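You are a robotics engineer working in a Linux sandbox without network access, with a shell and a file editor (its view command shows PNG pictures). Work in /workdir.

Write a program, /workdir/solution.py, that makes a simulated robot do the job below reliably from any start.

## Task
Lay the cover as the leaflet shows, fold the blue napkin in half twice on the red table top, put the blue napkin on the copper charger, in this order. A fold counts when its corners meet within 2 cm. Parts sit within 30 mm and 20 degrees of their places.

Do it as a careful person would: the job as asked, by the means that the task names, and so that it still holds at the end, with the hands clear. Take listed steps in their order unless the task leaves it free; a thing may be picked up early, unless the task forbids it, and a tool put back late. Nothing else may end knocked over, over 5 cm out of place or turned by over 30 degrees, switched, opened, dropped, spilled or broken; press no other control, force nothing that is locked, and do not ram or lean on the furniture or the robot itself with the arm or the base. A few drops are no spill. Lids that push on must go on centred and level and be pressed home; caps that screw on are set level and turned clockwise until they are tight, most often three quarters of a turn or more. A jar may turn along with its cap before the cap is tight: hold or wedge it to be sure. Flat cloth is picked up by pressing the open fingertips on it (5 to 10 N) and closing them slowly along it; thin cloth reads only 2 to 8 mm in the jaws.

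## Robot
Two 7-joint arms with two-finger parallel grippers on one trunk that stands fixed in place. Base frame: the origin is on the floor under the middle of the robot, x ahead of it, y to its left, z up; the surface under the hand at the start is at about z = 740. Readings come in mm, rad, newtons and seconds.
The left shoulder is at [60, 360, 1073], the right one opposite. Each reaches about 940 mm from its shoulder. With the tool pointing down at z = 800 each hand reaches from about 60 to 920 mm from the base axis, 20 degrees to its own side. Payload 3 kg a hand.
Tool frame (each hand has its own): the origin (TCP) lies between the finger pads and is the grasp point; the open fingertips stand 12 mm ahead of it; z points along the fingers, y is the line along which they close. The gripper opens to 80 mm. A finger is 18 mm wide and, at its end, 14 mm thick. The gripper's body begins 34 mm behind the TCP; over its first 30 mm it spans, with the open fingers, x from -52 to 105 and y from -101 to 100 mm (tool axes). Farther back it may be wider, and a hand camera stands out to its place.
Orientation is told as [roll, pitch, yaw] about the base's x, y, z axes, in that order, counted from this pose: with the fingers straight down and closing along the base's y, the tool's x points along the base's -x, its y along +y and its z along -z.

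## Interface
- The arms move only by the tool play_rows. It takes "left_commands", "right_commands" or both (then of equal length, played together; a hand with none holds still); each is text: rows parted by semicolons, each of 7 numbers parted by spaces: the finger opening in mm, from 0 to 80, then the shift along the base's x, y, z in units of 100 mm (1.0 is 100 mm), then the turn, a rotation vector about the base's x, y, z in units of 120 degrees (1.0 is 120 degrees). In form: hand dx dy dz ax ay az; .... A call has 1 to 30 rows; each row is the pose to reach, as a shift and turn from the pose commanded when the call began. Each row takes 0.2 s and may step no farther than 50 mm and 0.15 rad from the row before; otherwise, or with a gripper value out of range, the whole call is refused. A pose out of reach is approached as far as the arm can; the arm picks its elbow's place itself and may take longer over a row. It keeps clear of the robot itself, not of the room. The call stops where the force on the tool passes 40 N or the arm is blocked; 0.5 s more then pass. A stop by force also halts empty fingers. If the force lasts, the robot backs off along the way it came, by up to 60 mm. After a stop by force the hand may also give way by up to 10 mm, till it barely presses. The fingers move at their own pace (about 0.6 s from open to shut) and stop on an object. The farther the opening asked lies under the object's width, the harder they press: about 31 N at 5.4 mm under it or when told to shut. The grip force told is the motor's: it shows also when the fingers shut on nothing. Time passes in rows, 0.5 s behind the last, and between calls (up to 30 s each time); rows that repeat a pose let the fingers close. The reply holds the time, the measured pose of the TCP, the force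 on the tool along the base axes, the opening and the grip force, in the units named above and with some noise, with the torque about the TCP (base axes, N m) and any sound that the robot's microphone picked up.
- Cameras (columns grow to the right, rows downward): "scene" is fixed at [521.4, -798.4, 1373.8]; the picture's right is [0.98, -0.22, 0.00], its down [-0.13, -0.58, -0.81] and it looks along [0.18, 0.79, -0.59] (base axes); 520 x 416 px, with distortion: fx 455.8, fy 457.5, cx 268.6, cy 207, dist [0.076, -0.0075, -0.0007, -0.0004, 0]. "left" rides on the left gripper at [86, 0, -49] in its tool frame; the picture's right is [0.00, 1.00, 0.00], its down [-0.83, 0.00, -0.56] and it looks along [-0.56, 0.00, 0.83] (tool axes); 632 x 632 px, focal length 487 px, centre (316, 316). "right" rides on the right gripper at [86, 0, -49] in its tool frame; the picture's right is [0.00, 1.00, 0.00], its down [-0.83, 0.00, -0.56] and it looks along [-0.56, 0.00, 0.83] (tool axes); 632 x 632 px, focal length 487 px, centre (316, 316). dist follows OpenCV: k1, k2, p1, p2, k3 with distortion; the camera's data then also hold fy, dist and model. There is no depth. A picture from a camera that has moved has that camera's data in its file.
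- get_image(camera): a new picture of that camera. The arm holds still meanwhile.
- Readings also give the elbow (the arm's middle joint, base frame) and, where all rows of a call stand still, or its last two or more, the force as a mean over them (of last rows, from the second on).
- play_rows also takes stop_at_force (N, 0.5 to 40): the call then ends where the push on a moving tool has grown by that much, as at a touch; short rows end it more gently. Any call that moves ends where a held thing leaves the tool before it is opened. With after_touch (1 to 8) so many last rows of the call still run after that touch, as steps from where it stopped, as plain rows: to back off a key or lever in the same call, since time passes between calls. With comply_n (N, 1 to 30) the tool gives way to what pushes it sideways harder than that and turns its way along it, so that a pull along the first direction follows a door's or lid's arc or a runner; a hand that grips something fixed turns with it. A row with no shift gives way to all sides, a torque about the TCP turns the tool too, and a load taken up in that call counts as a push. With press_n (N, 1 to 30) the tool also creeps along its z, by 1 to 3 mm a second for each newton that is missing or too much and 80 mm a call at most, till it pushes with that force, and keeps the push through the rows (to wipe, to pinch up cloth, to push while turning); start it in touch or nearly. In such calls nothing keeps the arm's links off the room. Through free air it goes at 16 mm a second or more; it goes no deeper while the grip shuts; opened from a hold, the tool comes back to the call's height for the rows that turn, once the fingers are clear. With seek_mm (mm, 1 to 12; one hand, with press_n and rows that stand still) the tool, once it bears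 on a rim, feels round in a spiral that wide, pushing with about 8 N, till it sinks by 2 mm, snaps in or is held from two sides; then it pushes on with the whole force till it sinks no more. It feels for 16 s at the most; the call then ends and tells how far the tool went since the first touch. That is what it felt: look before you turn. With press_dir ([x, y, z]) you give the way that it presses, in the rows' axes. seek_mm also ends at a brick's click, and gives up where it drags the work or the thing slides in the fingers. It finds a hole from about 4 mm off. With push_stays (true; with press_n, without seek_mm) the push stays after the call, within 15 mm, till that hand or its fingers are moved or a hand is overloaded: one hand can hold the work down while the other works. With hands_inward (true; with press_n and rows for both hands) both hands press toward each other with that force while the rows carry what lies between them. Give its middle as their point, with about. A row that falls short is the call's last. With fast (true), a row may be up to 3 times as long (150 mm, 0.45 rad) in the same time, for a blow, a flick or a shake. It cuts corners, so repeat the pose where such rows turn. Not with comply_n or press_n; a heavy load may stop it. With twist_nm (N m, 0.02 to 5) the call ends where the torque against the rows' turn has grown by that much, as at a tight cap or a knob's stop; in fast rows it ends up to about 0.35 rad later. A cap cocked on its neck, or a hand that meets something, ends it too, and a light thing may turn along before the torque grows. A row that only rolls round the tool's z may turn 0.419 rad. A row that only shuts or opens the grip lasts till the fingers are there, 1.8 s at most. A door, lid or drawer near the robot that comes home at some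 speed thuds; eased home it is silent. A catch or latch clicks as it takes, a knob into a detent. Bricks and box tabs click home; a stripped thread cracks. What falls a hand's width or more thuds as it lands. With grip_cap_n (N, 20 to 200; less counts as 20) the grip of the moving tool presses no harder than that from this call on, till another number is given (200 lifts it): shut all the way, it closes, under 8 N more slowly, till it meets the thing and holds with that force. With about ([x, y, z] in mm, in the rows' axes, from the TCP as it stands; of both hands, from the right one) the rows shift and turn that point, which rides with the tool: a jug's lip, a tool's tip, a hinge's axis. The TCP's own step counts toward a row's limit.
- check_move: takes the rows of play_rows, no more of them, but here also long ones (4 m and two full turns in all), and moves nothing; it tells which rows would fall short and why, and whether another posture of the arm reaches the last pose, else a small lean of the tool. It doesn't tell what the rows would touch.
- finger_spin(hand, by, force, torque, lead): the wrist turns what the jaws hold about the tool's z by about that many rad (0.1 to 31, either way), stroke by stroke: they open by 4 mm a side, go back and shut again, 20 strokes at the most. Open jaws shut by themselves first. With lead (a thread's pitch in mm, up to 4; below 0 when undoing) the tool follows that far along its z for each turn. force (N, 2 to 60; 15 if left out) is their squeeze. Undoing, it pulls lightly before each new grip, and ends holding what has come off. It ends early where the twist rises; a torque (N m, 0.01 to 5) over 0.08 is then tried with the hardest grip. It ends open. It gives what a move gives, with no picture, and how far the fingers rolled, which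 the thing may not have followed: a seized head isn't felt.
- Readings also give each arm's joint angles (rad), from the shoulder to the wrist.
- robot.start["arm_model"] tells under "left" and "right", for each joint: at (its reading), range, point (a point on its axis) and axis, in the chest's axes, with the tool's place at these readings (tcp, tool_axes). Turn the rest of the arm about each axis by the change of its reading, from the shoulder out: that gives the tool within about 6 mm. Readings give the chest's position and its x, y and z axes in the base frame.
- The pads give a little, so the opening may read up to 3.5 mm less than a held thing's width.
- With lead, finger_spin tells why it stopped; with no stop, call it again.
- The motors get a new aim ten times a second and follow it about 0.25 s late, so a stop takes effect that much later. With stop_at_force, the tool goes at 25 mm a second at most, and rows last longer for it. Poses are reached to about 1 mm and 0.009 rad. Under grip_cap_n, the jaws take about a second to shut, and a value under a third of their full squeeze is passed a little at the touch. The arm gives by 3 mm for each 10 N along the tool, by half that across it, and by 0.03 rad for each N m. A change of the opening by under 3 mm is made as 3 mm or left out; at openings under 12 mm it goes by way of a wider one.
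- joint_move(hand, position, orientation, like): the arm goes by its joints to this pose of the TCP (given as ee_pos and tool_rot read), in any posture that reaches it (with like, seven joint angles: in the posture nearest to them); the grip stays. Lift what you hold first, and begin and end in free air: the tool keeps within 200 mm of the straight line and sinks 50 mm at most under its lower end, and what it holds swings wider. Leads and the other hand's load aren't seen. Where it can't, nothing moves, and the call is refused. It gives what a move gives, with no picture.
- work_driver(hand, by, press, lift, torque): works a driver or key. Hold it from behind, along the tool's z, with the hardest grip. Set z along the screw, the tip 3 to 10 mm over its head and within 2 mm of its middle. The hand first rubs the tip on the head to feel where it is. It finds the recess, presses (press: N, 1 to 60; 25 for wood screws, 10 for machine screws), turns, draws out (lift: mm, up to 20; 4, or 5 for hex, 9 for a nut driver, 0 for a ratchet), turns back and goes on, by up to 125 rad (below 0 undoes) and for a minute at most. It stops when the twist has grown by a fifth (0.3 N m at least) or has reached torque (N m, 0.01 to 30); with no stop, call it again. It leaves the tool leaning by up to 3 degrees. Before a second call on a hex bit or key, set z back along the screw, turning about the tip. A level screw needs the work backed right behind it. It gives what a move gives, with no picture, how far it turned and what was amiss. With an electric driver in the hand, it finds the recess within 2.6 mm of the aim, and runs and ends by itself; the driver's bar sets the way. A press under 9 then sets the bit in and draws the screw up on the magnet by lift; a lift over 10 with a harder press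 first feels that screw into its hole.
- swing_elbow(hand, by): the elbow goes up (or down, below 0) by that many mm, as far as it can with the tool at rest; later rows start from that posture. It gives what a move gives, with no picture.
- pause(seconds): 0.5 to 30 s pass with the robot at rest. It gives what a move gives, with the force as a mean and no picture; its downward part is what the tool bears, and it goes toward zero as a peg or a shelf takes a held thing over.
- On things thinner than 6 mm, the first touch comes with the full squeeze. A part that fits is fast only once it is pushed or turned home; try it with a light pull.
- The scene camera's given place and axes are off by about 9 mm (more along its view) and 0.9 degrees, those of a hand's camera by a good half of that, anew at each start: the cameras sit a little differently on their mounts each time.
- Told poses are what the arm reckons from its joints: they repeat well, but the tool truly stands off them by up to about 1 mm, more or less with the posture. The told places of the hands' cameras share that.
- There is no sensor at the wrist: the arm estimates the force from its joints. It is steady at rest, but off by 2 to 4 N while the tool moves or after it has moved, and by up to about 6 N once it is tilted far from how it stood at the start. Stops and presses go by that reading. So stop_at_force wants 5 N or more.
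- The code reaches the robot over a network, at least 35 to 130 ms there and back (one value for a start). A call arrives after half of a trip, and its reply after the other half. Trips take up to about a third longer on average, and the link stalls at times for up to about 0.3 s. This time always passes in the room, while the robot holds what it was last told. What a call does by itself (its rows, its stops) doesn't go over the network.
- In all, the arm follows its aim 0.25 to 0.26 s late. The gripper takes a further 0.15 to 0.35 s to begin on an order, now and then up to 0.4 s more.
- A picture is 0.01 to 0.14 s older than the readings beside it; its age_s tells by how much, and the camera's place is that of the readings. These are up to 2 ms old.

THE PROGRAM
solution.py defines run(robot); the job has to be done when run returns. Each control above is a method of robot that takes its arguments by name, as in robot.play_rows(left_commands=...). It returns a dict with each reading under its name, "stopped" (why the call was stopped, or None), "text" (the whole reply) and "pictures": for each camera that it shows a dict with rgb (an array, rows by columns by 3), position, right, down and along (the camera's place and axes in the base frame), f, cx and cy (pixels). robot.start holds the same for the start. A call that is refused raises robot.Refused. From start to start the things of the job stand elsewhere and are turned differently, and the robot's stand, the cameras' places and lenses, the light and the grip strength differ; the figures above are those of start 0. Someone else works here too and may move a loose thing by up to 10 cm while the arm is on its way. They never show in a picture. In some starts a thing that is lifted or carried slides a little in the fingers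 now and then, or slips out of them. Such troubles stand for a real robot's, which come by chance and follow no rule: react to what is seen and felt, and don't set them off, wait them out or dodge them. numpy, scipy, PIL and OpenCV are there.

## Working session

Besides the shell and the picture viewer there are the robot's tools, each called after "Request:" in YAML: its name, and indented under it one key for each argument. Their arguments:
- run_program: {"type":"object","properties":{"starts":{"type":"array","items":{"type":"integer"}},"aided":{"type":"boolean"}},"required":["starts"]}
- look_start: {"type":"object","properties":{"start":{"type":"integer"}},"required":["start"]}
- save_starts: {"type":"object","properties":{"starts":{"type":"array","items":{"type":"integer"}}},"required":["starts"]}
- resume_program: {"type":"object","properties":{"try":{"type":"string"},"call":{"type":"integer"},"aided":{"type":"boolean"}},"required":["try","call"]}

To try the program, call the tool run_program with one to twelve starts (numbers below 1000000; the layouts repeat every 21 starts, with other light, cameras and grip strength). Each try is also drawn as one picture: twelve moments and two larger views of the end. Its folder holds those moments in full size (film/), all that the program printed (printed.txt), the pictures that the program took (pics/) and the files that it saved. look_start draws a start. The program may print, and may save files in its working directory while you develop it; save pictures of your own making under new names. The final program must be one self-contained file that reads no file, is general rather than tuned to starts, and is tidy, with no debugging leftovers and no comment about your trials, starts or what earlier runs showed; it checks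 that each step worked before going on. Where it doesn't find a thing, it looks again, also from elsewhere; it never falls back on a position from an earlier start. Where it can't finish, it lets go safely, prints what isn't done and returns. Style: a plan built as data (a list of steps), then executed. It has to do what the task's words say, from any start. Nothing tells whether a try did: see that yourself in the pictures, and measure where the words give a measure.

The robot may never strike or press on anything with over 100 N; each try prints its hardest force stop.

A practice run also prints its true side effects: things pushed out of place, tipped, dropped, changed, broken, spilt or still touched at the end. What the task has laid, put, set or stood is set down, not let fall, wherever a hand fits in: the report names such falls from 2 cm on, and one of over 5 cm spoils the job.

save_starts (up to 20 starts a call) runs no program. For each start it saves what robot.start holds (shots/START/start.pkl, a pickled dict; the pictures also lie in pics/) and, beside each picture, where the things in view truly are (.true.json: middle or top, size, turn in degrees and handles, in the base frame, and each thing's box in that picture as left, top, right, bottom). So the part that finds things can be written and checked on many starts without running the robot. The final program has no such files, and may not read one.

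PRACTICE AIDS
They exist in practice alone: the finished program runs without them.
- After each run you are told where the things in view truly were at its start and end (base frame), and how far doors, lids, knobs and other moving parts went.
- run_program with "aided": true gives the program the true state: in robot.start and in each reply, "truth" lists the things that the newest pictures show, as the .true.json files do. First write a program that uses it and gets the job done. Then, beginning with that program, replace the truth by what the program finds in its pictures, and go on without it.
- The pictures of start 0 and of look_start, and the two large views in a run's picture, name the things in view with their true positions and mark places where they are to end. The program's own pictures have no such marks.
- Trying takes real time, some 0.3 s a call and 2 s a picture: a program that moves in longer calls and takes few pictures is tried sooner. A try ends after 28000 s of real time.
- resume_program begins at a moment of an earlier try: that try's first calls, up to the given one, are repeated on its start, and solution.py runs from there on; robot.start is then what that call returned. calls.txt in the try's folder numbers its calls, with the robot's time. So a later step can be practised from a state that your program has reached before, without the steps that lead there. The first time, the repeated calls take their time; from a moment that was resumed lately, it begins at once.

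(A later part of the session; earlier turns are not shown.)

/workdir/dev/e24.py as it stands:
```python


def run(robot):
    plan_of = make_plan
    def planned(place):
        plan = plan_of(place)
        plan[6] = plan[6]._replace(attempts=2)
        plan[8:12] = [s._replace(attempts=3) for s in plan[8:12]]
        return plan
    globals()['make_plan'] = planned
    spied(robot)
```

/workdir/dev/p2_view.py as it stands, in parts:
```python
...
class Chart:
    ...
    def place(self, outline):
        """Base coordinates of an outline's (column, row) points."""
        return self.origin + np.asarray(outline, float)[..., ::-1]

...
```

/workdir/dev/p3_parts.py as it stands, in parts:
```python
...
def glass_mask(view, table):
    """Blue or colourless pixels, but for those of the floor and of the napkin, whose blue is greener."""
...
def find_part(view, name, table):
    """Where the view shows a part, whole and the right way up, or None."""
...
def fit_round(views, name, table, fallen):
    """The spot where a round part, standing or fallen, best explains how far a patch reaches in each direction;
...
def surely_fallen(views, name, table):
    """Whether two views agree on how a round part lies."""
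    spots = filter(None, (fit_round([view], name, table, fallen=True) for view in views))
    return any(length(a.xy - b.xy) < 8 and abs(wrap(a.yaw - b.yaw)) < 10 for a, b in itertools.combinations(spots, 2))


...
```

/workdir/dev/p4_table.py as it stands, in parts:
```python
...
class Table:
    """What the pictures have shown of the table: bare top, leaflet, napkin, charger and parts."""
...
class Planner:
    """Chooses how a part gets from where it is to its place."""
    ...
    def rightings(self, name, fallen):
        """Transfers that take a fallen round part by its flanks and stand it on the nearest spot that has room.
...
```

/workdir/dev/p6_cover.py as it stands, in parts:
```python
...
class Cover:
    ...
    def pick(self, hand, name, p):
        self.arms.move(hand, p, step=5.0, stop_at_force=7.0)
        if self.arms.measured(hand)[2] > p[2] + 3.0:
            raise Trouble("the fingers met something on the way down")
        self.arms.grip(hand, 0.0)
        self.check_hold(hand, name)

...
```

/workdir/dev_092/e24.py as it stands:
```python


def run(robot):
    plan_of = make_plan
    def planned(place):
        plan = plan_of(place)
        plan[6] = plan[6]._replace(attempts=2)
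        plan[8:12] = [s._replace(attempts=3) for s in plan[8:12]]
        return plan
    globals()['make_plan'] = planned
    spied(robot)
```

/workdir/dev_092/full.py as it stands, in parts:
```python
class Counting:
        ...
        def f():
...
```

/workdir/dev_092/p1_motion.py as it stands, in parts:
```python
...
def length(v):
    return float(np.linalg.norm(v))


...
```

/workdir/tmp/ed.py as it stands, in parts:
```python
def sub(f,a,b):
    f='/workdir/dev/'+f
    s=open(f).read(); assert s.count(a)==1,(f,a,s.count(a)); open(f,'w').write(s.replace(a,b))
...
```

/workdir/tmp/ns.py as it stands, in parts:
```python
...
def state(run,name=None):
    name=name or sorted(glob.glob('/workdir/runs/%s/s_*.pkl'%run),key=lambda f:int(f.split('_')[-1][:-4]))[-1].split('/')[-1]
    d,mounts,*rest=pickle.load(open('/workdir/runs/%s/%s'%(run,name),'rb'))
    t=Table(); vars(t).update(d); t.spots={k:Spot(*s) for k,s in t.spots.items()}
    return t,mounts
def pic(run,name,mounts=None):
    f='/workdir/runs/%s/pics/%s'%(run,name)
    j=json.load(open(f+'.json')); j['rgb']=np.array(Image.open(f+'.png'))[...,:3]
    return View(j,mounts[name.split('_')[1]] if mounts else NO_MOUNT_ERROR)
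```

```bash
cd /workdir; sed -n 270,600p dev/p8_napkin.py; grep -l "other arm" runs/09[23]*/log.txt
```

```text
    def shape(self, hand, z=CLOTH_Z):
        return Shape(self.place.view(hand), self.table, z)

    def look(self, hand="left", z=CLOTH_Z):
        """The whole napkin, looked for all over the table if it is not where it was."""
        elsewhere = sorted((self.table.local(self.table.from_charger(*point)) for point in SEARCH),
                           key=lambda at: length(at - self.middle))
        for at in [self.middle, *elsewhere]:
            for distance in (500, 540, 600):
                view = self.place.look_at(self.table.base(at + (45, 0)), distance, hand, pitches=(22, 12, 0, -12))
                try:
                    shape = view and Shape(view, self.table, z)
                except Trouble:
                    break
                if shape:
                    at = self.middle = shape.middle
                    if shape.real.all():
                        self.table.note_cloth(shape.outline)
                        return shape
        raise Trouble("the napkin is not to be seen")

    def expect(self, depth, width, hand="left", z=CLOTH_Z):
        sheet = self.look(hand, z).sheet()
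        if not has_size(sheet, depth, width):
            raise Undone("the napkin measures %.0f by %.0f mm, not %.0f by %.0f" % (sheet.depth, sheet.width, depth, width))
        if depth == width and not sheet.smooth:
            raise Undone("the napkin's top layers do not lie flat")
        return sheet

    def expect_open(self):
        sheet = self.look().sheet()
        if not lies_open(sheet):
            raise Undone("the napkin does not lie open")
        return sheet

    def glance(self, hand, at, yaw, distance, pitches=(22, 12, 0, -12, -22)):
        """The napkin round that point, while the other hand stays where it is."""
        target = with_z(self.table.base(at), CLOTH_Z)
        for swing, pitch in itertools.product((0, -25, 25), pitches):
            p = unwound(hand, viewpoint(target, distance, yaw + swing + self.table.ahead, pitch))
            if reachable(hand, p):
                self.arms.move(hand, *self.place.way_to(hand, p), opening=80.0)
                return self.shape(hand)
        raise Trouble("the %s hand does not reach the napkin" % hand)

    def corners_near(self, hand, at, yaw):
        """A close view's corners, the one nearest that point first."""
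        corners = self.glance(hand, at, yaw, 230, (10, 0, -12, -22)).corners()
        return sorted(corners, key=lambda corner: length(corner.at - at))

    def take_corner(self, hand, corner, way):
        """Pinches up the hem that leaves a corner on its left (way 1) or right (-1), as seen from outside."""
        for opening, from_hem, from_side in PINCHES:
            seen = self.corners_near(hand, corner.at, corner.inward + 30 * way)
            if not seen or length(seen[0].at - corner.at) > 65:
                break
            corner = seen[0]
            hem, side = corner.inward + 45 * way, corner.inward - 45 * way
            hold = self.hands.first_hold(hand, [Hold(corner.at + from_hem * heading(side) + from_side * heading(hem), hem)])
            if hold and self.hands.pinch(hand, hold, opening):
                return
        raise Trouble("the %s hand did not get the napkin's corner" % hand)

    def draw_out(self, corner, other):
        """Pulls a corner that peeps from the heap into the open, away from the other one."""
        outward = bearing(0.7 * heading(bearing(corner.at - other.at)) - heading(corner.inward))
        start, end = corner.at + 13 * heading(corner.inward), corner.at + 95 * heading(outward)
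        p = self.hands.tip("left", start, TABLE_Z + 4, corner.inward)
        self.place.travel("left", raised(p, 45), 0.0)
        self.hands.drag({"left": p}, {"left": self.hands.tip("left", end, TABLE_Z, outward + 180)})
        return Corner(end + 12 * heading(outward), outward + 180, *corner[2:])

    def take_corners(self, shape):
        """Takes a heap by two corners that show side by side; returns whether there were such."""
        corners = self.corners_near("left", shape.middle + (60, -50), 200)
        second = min(filter(is_clean, corners), key=lambda c: c.shading, default=None)
        first = second and min((c for c in corners if length(c.at - second.at) > 45 and 10 < wrap(c.inward - second.inward) < 135),
                               key=lambda c: length(c.at - second.at), default=None)
        if first is None:
            return False
        self.take_corner("left", first if is_clean(first) else self.draw_out(first, second), 1)
        self.hands.carry({"left": self.hands.tip("left", second.at + (65, 215), TABLE_Z + 48, 250)})
        self.take_corner("right", second, -1)
        return True

    def take_hem(self, shape):
        """Takes the napkin by the longest stretch of hem that lies open; returns whether there was one."""
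        options = []
        for corner, end, inward in shape.hems():
            ends = sorted([corner.at, end], key=lambda at: -at @ heading(75))
            holds = []
            for hand, near, far in zip(HANDS, ends, ends[::-1]):
                along = bearing(far - near)
                holds.append(self.hands.first_hold(hand, [Hold(near + 28 * heading(inward) + way * heading(along), along)
                                                          for way in (18, 40, 70, 100)]))
            if all(holds) and length(holds[0].at - holds[1].at) > 180:
                options.append((length(holds[0].at - holds[1].at) - 0.1 * sum(ends)[0] - 300 * corner.shading, holds))
        if options:
            self.place.rest("right")
            for hand, hold in zip(HANDS, max(options, key=lambda option: option[0])[1]):
                self.hands.take(hand, [hold])
        return bool(options)

    def trail(self, options):
        """The left hand takes the napkin at the first place that it can, lets it hang, and trails it across
        the table, so that a corner comes last; returns its shape then."""
        hands = self.hands
        options = ([Hold(at, wrap(yaw + 65, 180) - 65) for at, yaw in holds] for holds in options)
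        self.place.rest("right")
        hands.take("left", next((holds for holds in options if hands.first_hold("left", holds)), []))
        hands.rise(HANG_Z + TIP, ["left"], step=25.0)
        hands.carry(*({"left": hands.tip("left", at, z, TRAIL + 180)}
                      for at, z in ((TAIL, HANG_Z), (TAIL, HANG_Z - 70), (HEAD, TABLE_Z + 48))))
        return self.glance("right", TAIL + 150 * heading(TRAIL), 30, 400)

    def take_askew(self, shape):
        """Takes the napkin by a corner and by a point off that corner's diagonal. First it is trailed
        by its last tail till no fold shortens it."""
        for _ in range(5):
            shape = self.trail(shape.holds_behind(tip) for tip in shape.tips(HEAD))
            self.hands.let_go(TRAIL, ["left"])
            tail = shape.tips(HEAD)[0]
            if length(tail - HEAD) > 345:
                shape = self.trail([shape.holds_beside(tail, HEAD)])
                return self.hands.take("right", shape.holds_behind(shape.tips(HEAD)[0]))
        raise Trouble("the napkin does not unfold")

    def take_lowest(self):
        """The left hand changes to the corner that hung lowest, which is a neighbour of the right hand's."""
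        held = self.hands.points()
        self.hands.let_go(0, ["left"])
        corners = self.glance("left", held.mean(axis=0) - (160, 0), 0, 430).corners()
        corners = [c for c in corners if 240 < length(c.at - held[1]) < 340 and c.at[0] < 150]
        if not corners:
            raise Trouble("no corner of the napkin lies free")
        self.take_corner("left", min(corners, key=lambda c: c.at[0]), -1)

    def lay_out(self):
        """Hangs the napkin between the hands, pulls the held edge straight, and lays it on the table."""
        hands = self.hands
        hands.carry({hand: within_reach(hand, p) for hand, p in hands.shifted((0, 0), 100).items()})
        hands.hang(length(np.subtract(*hands.points())), (100, 1065, 0))
        hands.draw_up(hands.tauten() - 14)
        self.middle = np.array([10 + HALF, LANE + HALF])

    def spread(self):
        """Lays the napkin out by two corners side by side, however it has to get at them."""
        self.hands.zero()
        shape = self.look()
        if lies_open(shape.sheet()):
            return
        flat = shape.area > 0.56 * NAPKIN ** 2 and self.hem_tries < 2
        untouched, self.untouched, self.hem_tries = self.untouched, False, self.hem_tries + 1 if flat else 0
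        if not (flat and self.take_hem(shape) or untouched and self.take_corners(shape)):
            self.take_askew(shape)
            self.lay_out()
            self.take_lowest()
        self.lay_out()
        self.hands.let_go(0)
        self.expect_open()

    def near_corners(self, expected):
        """A close look at the near end's corners, from over them."""
        self.hands.gather(abreast(expected.mean(axis=0) + (5, 0), length(expected[0] - expected[1]) - 30),
                          TABLE_Z + 130, 80.0)
        return np.array([self.shape(hand).end_corner(at, 0, 90 * SIDE[hand]) for hand, at in zip(HANDS, expected)])

    def drag_end(self, corners, shifts):
        """Draws the napkin along by two fingertips on its near end, each by its own way inward."""
        hands, across = self.hands, bearing(corners[0] - corners[1])
        start = corners + np.outer((-22, 22), heading(across)) + 48 * heading(across - 90)
        hands.gather(start, TABLE_Z + 50, 0.0)
        hands.drag(hands.pair(start, TABLE_Z + 5), hands.pair(start + np.outer(shifts, (1, 0)), TABLE_Z))

    def drag_out(self, corners, within):
        """Draws the napkin's near end over the table's edge; returns its corners.
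        A corner that droops looks shorter than it is."""
        for attempt in range(4):
            shifts = -OVERHANG - corners[:, 0]
            if np.abs(shifts).max() < within + attempt:
                return corners
            shifts[np.abs(shifts) < within / 2] = 0.0
            self.drag_end(corners, shifts)
            corners = self.near_corners(corners + np.outer(shifts, (1, 0)))
        raise Trouble("the napkin's end does not follow the fingers")

    def lift_end(self, corners, insets, layers, *rise):
        """Takes the near end close to its corners and lifts it; returns how far it reaches into each hand.
        If its layers part, it is drawn back onto the table and out again."""
        hands = self.hands
        for _ in range(3):
            corners = self.drag_out(corners, 9.0 if layers == 1 else 5.0)
            if hands.scoop(corners - np.outer(np.multiply(insets, (1, -1)), (0, 1)), layers):
                break
            self.drag_end(corners, 14 - corners[:, 0])
            corners = self.near_corners(corners * (0, 1) + (8, 0))
        else:
            raise Undone("the layers of the napkin's end do not lie flat in the fingers")
        line = hands.points() * (0, 1)
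        hands.carry(*(hands.pair(line + (depth, 0), height, lean) for depth, height, lean in rise), step=20.0)
        for hand in HANDS:
            self.arms.raise_elbow(hand)
        return np.maximum(-corners[:, 0], OVERHANG - 3)

    def free_corners(self, end, ahead, across, width):
        """The corners of the end that lies on the table while the hands hold up the other."""
        shapes, free = [self.shape(hand) for hand in HANDS], []
        for order, at, outward in zip((shapes, shapes[::-1]), abreast(end, width, across), (across, across + 180)):
            for shape in order:
                with contextlib.suppress(Trouble):
                    corner = shape.end_corner(at, ahead, outward)
                    if shape.ends_at(corner, outward):
                        free.append(corner)
                        break
        if len(free) < 2 or abs(length(free[0] - free[1]) - width) > 22:
            raise Trouble("the napkin's free end does not lie flat")
        return np.array(free)

    def fold_over(self, free, ahead, gap, landing, path, aside):
        """Lays the held end on the free one, each hand its own way short of it.
        The path tells distances from there, heights and leans."""
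        hands, forward = self.hands, heading(ahead)
        goal = free + np.outer(landing, forward)
        across = bearing(goal[0] - goal[1])
        way, end = np.sign(wrap(across - ahead)), goal.mean(axis=0) + aside * heading(across)
        hands.carry(*(hands.pair(abreast(end + distance * forward, gap, across), TABLE_Z + up, way * lean)
                      for distance, up, lean in path), step=12.0)
        self.middle = free.mean(axis=0) + HALF / 2 * forward

    def first_fold(self):
        """Lifts the napkin by one edge, lays its lower half crosswise, with one side over the table's edge,
        and the upper half back on it. The upper half lies a little askew, as the second fold will draw it back."""
        hands, lane = self.hands, max(LANE + 30, self.table.local((0, 90))[1])
        depth, high = HALF - 10, TABLE_Z + NAPKIN + 8
        held = self.lift_end(self.expect_open().corners[:2], (28, 28), 1, (15, 790, 20), (25, 860, 6), (80, high, 0))
        gap, hang = hands.tauten(), NAPKIN - held.mean()
        hands.carry(*(hands.pair(abreast((depth, lane + left), gap, across), high)
                      for left, across in ((80, 60), (30, 30), (-45, 0))))
        hands.carry(*(hands.pair(abreast((depth, lane + left), gap, 0), TABLE_Z + hang + up, -lean)
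                      for left, up, lean in TOUCHING_DOWN), step=15.0)
        free = self.free_corners((depth, lane), 90, 0, NAPKIN)
        self.fold_over(free, 90, gap, held + (4, -2), ((153, hang - 143, 15), (158, hang - 184, 15), (0, 19, 28)), 2)
        hands.let_go(-90)
        self.expect(NAPKIN, HALF)

    def second_fold(self):
        """Draws the napkin toward the table's edge by its near end, and lays that end on the far one."""
        hands, insets, sheet = self.hands, (25, 17), self.expect(NAPKIN, HALF)
        held = self.lift_end(self.near_corners(sheet.corners[:2]), insets, 2, (5, 790, 20), (5, 850, 6), (-20, 915, 0))
        if not sheet.smooth:
            raise Trouble("the napkin's top layer has to hang itself out first")
        line, back, far = hands.points() * (0, 1), -20.0, HALF + 14
        for _ in range(3):
            hands.carry(hands.pair(line + (30, 0), 905, 15), step=15.0)
            free = self.free_corners((far + 10, line[:, 1].mean()), 180, 90, HALF)
            if free[:, 0].mean() < far + 8:
                break
            back -= free[:, 0].mean() - far
            hands.carry(hands.pair(line + (back, 0), 915, 0), step=15.0)
        gap = length(line[0] - line[1])
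        self.fold_over(free, 180, gap, held + 11, ((110, 135, 5), (40, 75, 12), (0, 19, 15)),
                       insets[1] + 1 + (gap - length(free[0] - free[1])) / 2)
        hands.open_wide(0)
        self.open_side = -90.0
        self.expect(HALF, HALF)

    def turn_round(self):
        """Turns the folded napkin till its open side faces the table's edge, in two stages to spare the wrists."""
        for _ in range(5):
            sheet = self.expect(HALF, HALF)
            self.open_side += wrap(sheet.turn - self.open_side, 90)
            remaining = wrap(180 - self.open_side)
            if abs(remaining) < 9:
                return
            self.turn_by(sheet, np.clip(remaining, -56, 56))
        raise Trouble("the folded napkin does not turn with the fingers")

    def turn_by(self, sheet, turn):
        """Shuts the napkin in between the four open fingers, and turns it with them."""
        hands, middle = self.hands, sheet.corners.mean(axis=0)
        across = 90 - turn / 2 + wrap(sheet.turn - 90 + turn / 2, 90)
        span = np.ptp(sheet.corners @ heading(across))
        goal = np.array([HALF / 2 + 30, max(LANE + 108, self.table.local((0, 170))[1])])

        def cage(share, room, z):
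            line = across + share * (turn + 4 * np.sign(turn))
            points = abreast(middle + share * (goal - middle), span + 16 + 2 * room, line)
            points += abreast((0, 0), 30, line + 90 * np.sign(turn))
            return {hand: hands.tip(hand, at, z, line + half) for hand, at, half in zip(HANDS, points, (180, 0))}

        hands.gather(abreast(middle, span + 45, across), TABLE_Z + 70, 80.0)
        hands.go(cage(0, 13, TABLE_Z + 40), cage(0, 13, TABLE_Z + 9), step=12.0)
        hands.go(cage(0, 13, TABLE_Z + 1), step=2.0)
        self.open_side, self.middle = self.open_side + turn / 2, goal
        hands.go(*(cage(share, 2, TABLE_Z + 1) for share in np.linspace(0, 1, 28)), step=8.0)
        self.open_side += turn / 2
        hands.go(cage(1, 12, TABLE_Z + 1), cage(1, 12, TABLE_Z + 90), step=15.0)
        hands.go(hands.pair(abreast(goal, 300), TRAVEL_Z), step=45.0)

    def serve(self):
        """Takes all four layers by the open side, and draws the napkin into the middle of the charger."""
        self.place.withdraw()
        self.place.review()
        hands, insets, middle = self.hands, (24, 17), self.table.local(self.table.charger)
        self.lift_end(self.expect(HALF, HALF).corners[:2], insets, 4, (15, 790, 20), (25, 860, 6), (80, 935, 0))
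        gap = length(np.subtract(*hands.points()))
        for turn, wider in ((-5, 5), (-11, 5), (0, 7), (-17, 7), (-8, 0)):
            goals = [hands.pair(abreast(middle + ahead * heading(turn) + (0, aside), gap, 90 + turn),
                                CHARGER_WELL_Z + up, lean, wider=wider if up > 30 else 0.4 * wider)
                     for ahead, aside, up, lean in SERVING]
            if self.arms.can_play(self.arms.paths(*goals)):
                stopped = (self.arms.play(self.arms.paths(*goals[:2], step=20.0))
                           or self.arms.play(self.arms.paths(*goals[2:], step=12.0)))
                hands.check_hold()
                if not stopped:
                    break
                hands.rise(CHARGER_WELL_Z + 200, step=20.0)
        else:
            raise Trouble("the arms find no way to the charger")
        hands.open_wide(180)
        self.middle = middle
        if length(self.expect(HALF, HALF, "right", CHARGER_WELL_Z + 6).corners.mean(axis=0) - middle) > 25:
            raise Undone("the napkin does not lie in the middle of the charger")
runs/093_start8013/log.txt
runs/093_start8014/log.txt
runs/093_start8015/log.txt
```

```bash
cd /workdir; for r in 8013 8014 8015; do echo $r; grep -A14 "== 11" runs/093_start$r/log.txt | cut -c1-420 | head -24; done; grep -h "^   can" runs/09[23]*/log.txt | cut -c1-60 | sort | uniq -c | sort -rn | awk '{print $3}' | sort | uniq -c
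```

```text
8013
== 11 put the napkin on the charger  call 312 T 647
  look 660 [[31, 425], [32, 259], [199, 257], [199, 425]] size 168 167 turn 0 miss [3, 2, 2, 3] fill 0.99
  drag [-49, -50]
    end [-19, 421] expected [-18, 425]
    end [-17, 259] expected [-18, 259]
  scoop [[-19, 397], [-17, 276]]
   widths [4.0, 3.2] True
   can False [[137, 319, 1388], [232, -256, 1331]] left hand would fall short: row 6, 7, 8, 9, 10, 11 (row 6: the arm would meet the other arm; short by 25.0 mm and 0.035 rad; no clear posture reaches the last pose from here; it does with the tool turned by [0.244, 0.017, 0.105] rad about the base axes)
   can False [[137, 319, 1388], [232, -256, 1331]] left hand would fall short: row 9, 10, 11, 12, 13, 17 (row 9: the arm would meet the other arm; short by 29.0 mm and 0.017 rad; no clear posture reaches the last pose from here; it does with the tool turned by [0.14, -0.175, 0.122] rad about the base axes)
   can False [[137, 319, 1388], [232, -256, 1331]] left hand would fall short: row 5, 6, 7, 8, 9, 10, 12 (row 5: the arm would meet the other arm; short by 14.0 mm and 0.017 rad; no clear posture reaches the last pose from here; it does with the tool turned by [0.244, 0.035, 0.105] rad about the base axes)
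   can True [[137, 319, 1388], [232, -256, 1331]] 
  open [[166, 77], [131, -39]] [3.4, 3.2] [[24, -19, -107], [-24, -19, 73]]
  look 721 [[148, 114], [99, -48], [260, -95], [309, 67]] size 168 169 turn -17 miss [3, 2, 3, 8] fill 0.98
== 12 check the cover at the end  call 352 T 721
== 13 take the hands away  call 354 T 723
8014
== 11 put the napkin on the charger  call 358 T 741
  look 757 [[36, 423], [31, 257], [198, 252], [204, 419]] size 168 167 turn -2 miss [2, 2, 3, 2] fill 0.99
  drag [-54, -49]
    end [-16, 420] expected [-18, 423]
    end [-22, 258] expected [-18, 257]
  scoop [[-16, 396], [-22, 275]]
   widths [3.5, 3.0] True
   can False [[141, 342, 1389], [248, -274, 1326]] left hand would fall short: row 9, 12, 13, 14, 15, 17 (row 9: the arm would meet the other arm; short by 12.0 mm and 0.017 rad; no clear posture reaches the last pose from here; it does with the tool turned by [0.244, 0.017, 0.105] rad about the base axes)
   can True [[141, 342, 1389], [248, -274, 1326]] 
  open [[159, 73], [136, -46]] [3.2, 3.0] [[24, -18, -101], [-24, -18, 79]]
  look 818 [[137, 103], [104, -59], [269, -90], [301, 75]] size 167 166 turn -11 miss [3, 4, 4, 5] fill 0.97
== 12 check the cover at the end  call 394 T 818
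== 13 take the hands away  call 396 T 819
8015
== 11 put the napkin on the charger  call 331 T 674
  look 687 [[35, 525], [30, 359], [196, 352], [202, 520]] size 167 167 turn -2 miss [2, 2, 4, 2] fill 0.98
  drag [-53, -48]
    end [-16, 522] expected [-18, 525]
    end [-16, 358] expected [-18, 359]
  scoop [[-16, 498], [-16, 375]]
   widths [3.8, 3.2] True
   can False [[141, 343, 1389], [250, -277, 1325]] left hand would fall short: row 7, 8, 18 (row 7: the arm would meet the other arm; short by 27.0 mm and 0.035 rad; another posture of the arm reaches the last pose)
   can False [[141, 343, 1389], [250, -277, 1325]] left hand would fall short: row 7, 8, 9, 10, 11, 14 (row 7: the arm would meet the other arm; short by 13.0 mm and 0.017 rad; another posture of the arm reaches the last pose)
   can False [[141, 343, 1389], [250, -277, 1325]] left hand would fall short: row 6 (row 6: the arm would meet the other arm; short by 14.0 mm and 0.017 rad; another posture of the arm reaches the last pose)
   can False [[141, 343, 1389], [250, -277, 1325]] left hand would fall short: row 11, 12, 13, 14, 15, 16, 17, 18, 19 (row 11: the arm would meet the other arm; short by 39.0 mm and 0.035 rad; another posture of the arm reaches the last pose)
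   can False [[141, 343, 1389], [250, -277, 1325]] left hand would fall short: row 7, 10, 11, 17 (row 7: the arm would meet the other arm; short by 13.0 mm and 0.017 rad; another posture of the arm reaches the last pose)
put the napkin on the charger: the arms find no way to the charger
  let go [[305, 454], [305, 331]] [3.5, 3.2]
== 11 put the napkin on the charger  call 373 T 743
  look 753 [[198, 478], [199, 311], [368, 314], [367, 481]] size 169 167 turn 1 miss [2, 4, 5, 3] fill 0.97
  drag [-216, -217]
    end [-14, 478] expected [-18, 478]
    end [-18, 314] expected [-18, 311]
  scoop [[-14, 454], [-18, 331]]
   widths [2.6, 3.2] True
   can False [[141, 315, 1386], [215, -272, 1346]] left hand would fall short: row 5, 6, 7 (row 5: the arm would meet the other arm; short by 16.0 mm and 0.017 rad; another posture of the arm reaches the last pose)
   can False [[141, 315, 1386], [215, -272, 1346]] left hand would fall short: row 6, 7, 8, 9 (row 6: the arm would meet the other arm; short by 36.0 mm and 0.052 rad; no clear posture reaches the last pose from here; it does with the tool turned by [0.209, 0.157, 0.017] rad about the base axes)
   can True [[141, 315, 1386], [215, -272, 1346]] 
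      8 False
     21 True
```

```bash
cd /workdir; for r in runs/09[23]*/; do echo -n "$r "; grep -m1 "^   can" $r/log.txt | cut -c1-60; done; grep -B2 -A12 "^3[23][0-9] 6[789]" runs/093_start8013/q.txt | sed -n 1,40p | cut -c1-200
```

```text
runs/092_start8001/    can False [[141, 342, 1389], [226, -248, 1331]]
runs/092_start8002/    can False [[140, 339, 1389], [248, -277, 1326]]
runs/092_start8003/    can False [[140, 340, 1389], [249, -278, 1326]]
runs/092_start8004/    can True [[139, 349, 1390], [233, -254, 1329]]
runs/092_start8005/    can True [[140, 348, 1389], [223, -244, 1331]]
runs/092_start8006/    can True [[140, 344, 1389], [227, -249, 1331]]
runs/092_start8007/    can False [[133, 303, 1386], [211, -231, 1332]]
runs/092_start8008/ runs/092_start8009/    can True [[141, 345, 1389], [248, -276, 1326]]
runs/092_start8010/    can True [[133, 300, 1386], [249, -273, 1325]]
runs/092_start8011/    can True [[141, 355, 1389], [221, -242, 1332]]
runs/092_start8012/    can True [[141, 346, 1389], [246, -273, 1327]]
runs/093_start8013/    can False [[137, 319, 1388], [232, -256, 1331]] left hand
runs/093_start8014/    can False [[141, 342, 1389], [248, -274, 1326]] left hand
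runs/093_start8015/    can False [[141, 343, 1389], [250, -277, 1325]] left hand
runs/093_start8016/ runs/093_start8017/    can True [[140, 346, 1389], [222, -244, 1332]] 
runs/093_start8018/    can True [[140, 363, 1390], [238, -261, 1329]] 
runs/093_start8019/    can True [[139, 351, 1390], [249, -275, 1326]] 
runs/093_start8020/    can True [[141, 352, 1389], [226, -248, 1331]] 
runs/093_start8021/ runs/093_start8022/    can True [[141, 350, 1389], [227, -250, 1331]] 
runs/093_start8023/    can True [[140, 350, 1390], [243, -268, 1327]] 
runs/093_start8024/    can True [[141, 355, 1389], [225, -246, 1331]] 
323 668 ([532, 236, 758, 0, -16, -90], [-0.1, 0.5, 0.3, 2.4, 0.5, 0.2, -1.9]) ([531, 108, 757, 0, -16, 90], [0.2, 0.9, 0.6, 1.8, -0.6, 0.4, -0.5]) 
324 669 ([532, 235, 757, 0, -16, -90], [-0.1, 0.5, 0.3, 2.4, 0.5, 0.2, -1.9]) ([531, 108, 757, 0, -16, 90], [0.2, 0.9, 0.6, 1.8, -0.6, 0.4, -0.5]) 
325 671 ([482, 236, 756, 0, -17, -90], [-0.2, 0.5, 0.5, 2.5, 0.6, 0.1, -2.0]) ([483, 108, 757, 0, -17, 90], [0.2, 0.9, 0.6, 2.0, -0.6, 0.3, -0.4]) 
326 672 ([480, 237, 803, 0, -17, -90], [-0.2, 0.3, 0.5, 2.6, 0.6, 0.3, -1.9]) ([481, 108, 803, 0, -16, 90], [0.1, 0.8, 0.6, 2.0, -0.6, 0.4, -0.4]) 
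327 674 ([440, 243, 882, 0, -16, -90], [-0.2, -0.1, 0.5, 2.7, 0.7, 0.5, -1.9]) ([439, 101, 882, 0, -16, 90], [0.0, 0.5, 0.8, 2.2, -0.4, 0.4, -0.5]) 
330 678 ([460, 234, 805, 30, -14, -90], [-1.4, -0.7, 2.0, 2.6, 2.4, 0.6, -2.9]) ([460, 99, 805, -30, -14, 90], [1.0, 0.6, -0.3, 2.0, -1.6, 0.1, 1.0]) 
331 683 ([479, 235, 778, 30, -14, -90], [-1.5, -0.9, 2.1, 2.6, 2.4, 0.7, -2.9]) ([478, 99, 778, -30, -14, 90], [1.0, 0.7, -0.3, 1.9, -1.7, 0.0, 1.1]) 
332 686 ([446, 230, 761, 30, -14, -90], [-1.4, -0.9, 2.1, 2.6, 2.6, 0.7, -3.0]) ([445, 104, 760, -30, -15, 90], [1.1, 0.7, -0.3, 2.0, -1.9, 0.1, 1.2]) 
333 689 ([532, 230, 947, 0, -17, -90], [-1.4, -0.5, 1.6, 2.4, 1.0, 1.0, -2.1]) ([531, 102, 947, 0, -17, 90], [-0.1, 0.6, 0.9, 1.9, -0.4, 0.7, -0.6]) 
334 690 ([532, 231, 947, 0, -17, -90], [-1.4, -0.1, 1.6, 2.4, 0.6, 0.7, -1.8]) ([531, 103, 946, 0, -17, 90], [-0.1, 0.6, 0.9, 1.9, -0.4, 0.7, -0.6]) 
335 692 ([532, 230, 947, 0, -17, -90], [-1.4, -0.1, 1.6, 2.4, 0.6, 0.7, -1.8]) ([531, 103, 947, 0, -17, 90], [0.4, 0.4, 0.4, 1.9, 0.1, 0.6, -0.9]) 
343 698 ([748, -130, 945, 32, -23, -107], [-2.0, -1.0, 2.4, 1.3, 1.3, 0.6, -1.9]) ([711, -253, 945, -32, -24, 73], [-0.1, 0.4, 0.3, 2.2, -0.1, -0.1, -1.0]) 
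344 703 ([614, -89, 775, 24, -19, -107], [-1.8, -1.0, 2.4, 1.7, 1.7, 0.5, -2.2]) ([577, -211, 774, -24, -20, 73], [0.1, 0.6, 0.2, 2.5, 0.1, -0.5, -1.1]) 
345 704 ([614, -89, 774, 24, -19, -107], [-1.8, -1.0, 2.4, 1.7, 1.7, 0.5, -2.2]) ([576, -211, 775, -24, -20, 73], [0.1, 0.6, 0.2, 2.5, 0.1, -0.5, -1.1]) 
346 706 ([614, -89, 780, 24, -19, -107], [-1.8, -1.0, 2.4, 1.7, 1.7, 0.5, -2.2]) ([576, -211, 778, -24, -20, 73], [0.1, 0.6, 0.2, 2.5, 0.1, -0.5, -1.1]) 
347 707 ([602, -89, 780, 24, -19, -107], [-1.8, -1.0, 2.4, 1.7, 1.7, 0.5, -2.3]) ([564, -211, 781, -24, -20, 73], [0.1, 0.6, 0.2, 2.5, 0.1, -0.5, -1.1]) 
348 710 ([602, -89, 880, 24, -19, -107], [-1.7, -0.8, 2.3, 1.8, 1.5, 0.5, -2.1]) ([564, -212, 880, -24, -20, 73], [0.1, 0.3, 0.2, 2.6, 0.1, -0.2, -1.0]) 
349 714 ([431, 430, 1051, 0, 0, 0], [-1.2, -0.8, 0.9, 2.6, 0.7, 1.2, -0.8]) ([564, -211, 880, -24, -20, 73], [0.1, 0.3, 0.2, 2.6, 0.1, -0.2, -1.0]) 
350 717 ([430, 430, 1050, 0, 0, 0], [-0.1, -0.5, -0.1, 2.6, -0.1, 1.0, -0.1]) ([564, -212, 880, -24, -20, 73], [0.1, 0.3, 0.2, 2.6, 0.1, -0.2, -1.0]) 
351 721 ([430, 430, 1050, 0, 0, 0], [-0.1, -0.5, -0.1, 2.6, -0.1, 1.0, -0.1]) ([653, -177, 1151, 0, 22, 10], [0.8, 0.7, -0.9, 1.1, 0.4, 2.0, -0.1]) 
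353 723 ([430, 430, 1050, 0, 0, 0], [-0.1, -0.5, -0.1, 2.6, -0.1, 1.0, -0.1]) ([629, -185, 1142, 0, 15, 10], [1.1, 0.5, -1.0, 1.4, 0.3, 1.7, -0.1]) 
355 727 ([430, 430, 1050, 0, 0, 0], [-0.1, -0.5, -0.1, 2.6, -0.1, 1.0, -0.1]) ([430, -429, 1050, 0, 0, 0], [0.8, -0.8, -0.9, 2.6, -0.6, 1.2, 0.3]) 
356 730 ([430, 430, 1050, 0, 0, 0], [-0.1, -0.5, -0.1, 2.6, -0.1, 1.0, -0.1]) ([430, -430, 1050, 0, 0, 0], [-0.1, -0.5, -0.1, 2.6, -0.1, 1.0, -0.1]) 
```

```bash
cd /workdir; cat > tmp/e.py <<'EOF'
exec(open('tmp/ed.py').read())
sub('p8_napkin.py','for turn, wider in ((-5, 5), (-11, 5), (0, 7), (-17, 7), (-8, 0)):','for wider, turn in itertools.product((5, 8, 11, 14, 0), (-5, -11, 0)):')
sub('p8_napkin.py','wider=wider if up > 30 else 0.4 * wider)','wider=min(wider, up / 4 - 2))')
sub('e24.py','        plan[8:12]','        plan[1:6] = [s._replace(attempts=2) for s in plan[1:6]]\n        plan[8:12]')
EOF
python3 tmp/e.py; cat > tmp/t16.py <<'EOF'
exec(open('/workdir/tmp/ns.py').read())
import os,time
class W(Workplace):
    def __init__(s,t,m): s.table,s.mounts=t,m
# replay the survey views of several runs with the present finder, and compare with what was found then
for run in ['093_start8013','093_start8016','093_start8017','093_start8020','092_start8003','092_start8009','093_start8024']:
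    pk=sorted(glob.glob('/workdir/runs/%s/s_*.pkl'%run),key=lambda f:int(f.split('_')[-1][:-4]))[1].split('/')[-1]
    t,m=state(run,pk); ref=dict(t.spots); n=int(pk[2:-4])
    names=[f.split('/')[-1][:-4] for f in sorted(glob.glob('/workdir/runs/%s/pics/*.png'%run)) if 0<int(f.split('/')[-1][:3])]
    out=[]
    for nm in names[12:24]:
        v=pic(run,nm,m); s=find_part(v,'glass',t); u=fit_round([v],'glass',t,False)
        out.append('%s/%s'%tuple('-' if q is None else int(length(q.xy-ref['glass'].xy)) for q in (s,u)))
    print(run,ref['glass'].xy,out)
t=Table(); t.charger=np.array([650.,-170]); print(glass_mask(v,t).sum())
t,m=state('093_start8016','s_160.pkl'); t.spots.pop('glass')
vs=[pic('093_start8016',n,m) for n in ['373_left','375_left','377_left']]
print(surely_fallen(vs,'glass',t)); f=fit_round(vs,'glass',t,True); t0=time.time()
for tr in Planner(t).rightings('glass',f): print(tr.hand,tr.pick.pose,tr.place.pose)
print(time.time()-t0)
EOF
python3 tmp/t16.py
```

```text
093_start8013 [704.6  56.2] ['-/-', '1/1', '0/0', '-/-', '-/-', '-/-', '0/0', '-/-', '-/-', '-/-', '-/-', '-/-']
093_start8016 [743.4 151.6] ['-/-', '-/-', '0/1', '0/0', '-/-', '-/-', '-/-', '1/0', '0/-', '-/-', '1/1', '0/0']
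093_start8017 [734.9 143.2] ['2/2', '0/0', '-/-', '-/-', '-/-', '-/-', '-/-', '1/1', '-/-', '-/-', '-/-', '-/-']
093_start8020 [821.6 121.7] ['1/-', '0/0', '-/-', '-/-', '-/-', '-/-', '-/-', '-/-', '-/-', '-/-', '-/-', '-/-']
092_start8003 [748.9  26. ] ['-/-', '3/3', '0/0', '-/-', '-/-', '-/-', '0/-', '-/-', '-/-', '2/2', '0/-', '-/-']
092_start8009 [712.8  26.8] ['-/-', '1/1', '0/0', '-/-', '-/-', '-/-', '0/0', '1/1', '2/2', '596/596', '-/-', '-/-']
093_start8024 [747.4  30.1] ['-/-', '1/1', '0/0', '-/-', '-/-', '-/-', '1/1', '-/-', '-/-', '1/-', '1/1', '-/-']
97329
True
left [ 679.2  259.   762.4    0.    44.  -203.7] [790.  240.  786.8   0.  -40.   -9.3]
left [ 679.2  259.   762.4    0.    44.  -203.7] [750.  220.  786.8   0.  -40.  -56.5]
left [ 679.2  259.   762.4    0.    44.  -203.7] [690.  220.  786.8   0.  -40.   32.5]
left [ 679.2  259.   762.4    0.    38.  -203.7] [790.  240.  788.4   0.  -40.   -9.3]
left [ 679.2  259.   762.4    0.    38.  -203.7] [750.  220.  788.4   0.  -40.  -56.5]
left [ 679.2  259.   762.4    0.    38.  -203.7] [690.  220.  788.4   0.  -40.   32.5]
left [679.2 259.  762.4   0.  -20.  -23.7] [ 730.   260.   787.4    0.    62.  -188.5]
left [679.2 259.  762.4   0.  -20.  -23.7] [ 770.   260.   787.4    0.    62.  -143. ]
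left [679.2 259.  762.4   0.  -12.  -23.7] [ 730.   260.   788.4    0.    66.  -188.5]
left [679.2 259.  762.4   0.  -12.  -23.7] [ 770.   260.   788.4    0.    66.  -143. ]
left [ 679.2  259.   762.4    0.    30.  -203.7] [790.  240.  789.5   0.  -42.   -9.3]
left [ 679.2  259.   762.4    0.    30.  -203.7] [750.  220.  789.5   0.  -42.  -56.5]
left [ 679.2  259.   762.4    0.    30.  -203.7] [690.  220.  789.5   0.  -42.   32.5]
0.1961686611175537
```

```bash
cd /workdir; ./mk2.sh p9_job.py spy.py full.py e24.py; cp -r dev dev_094
```

```text
2380 ../solution.py
```

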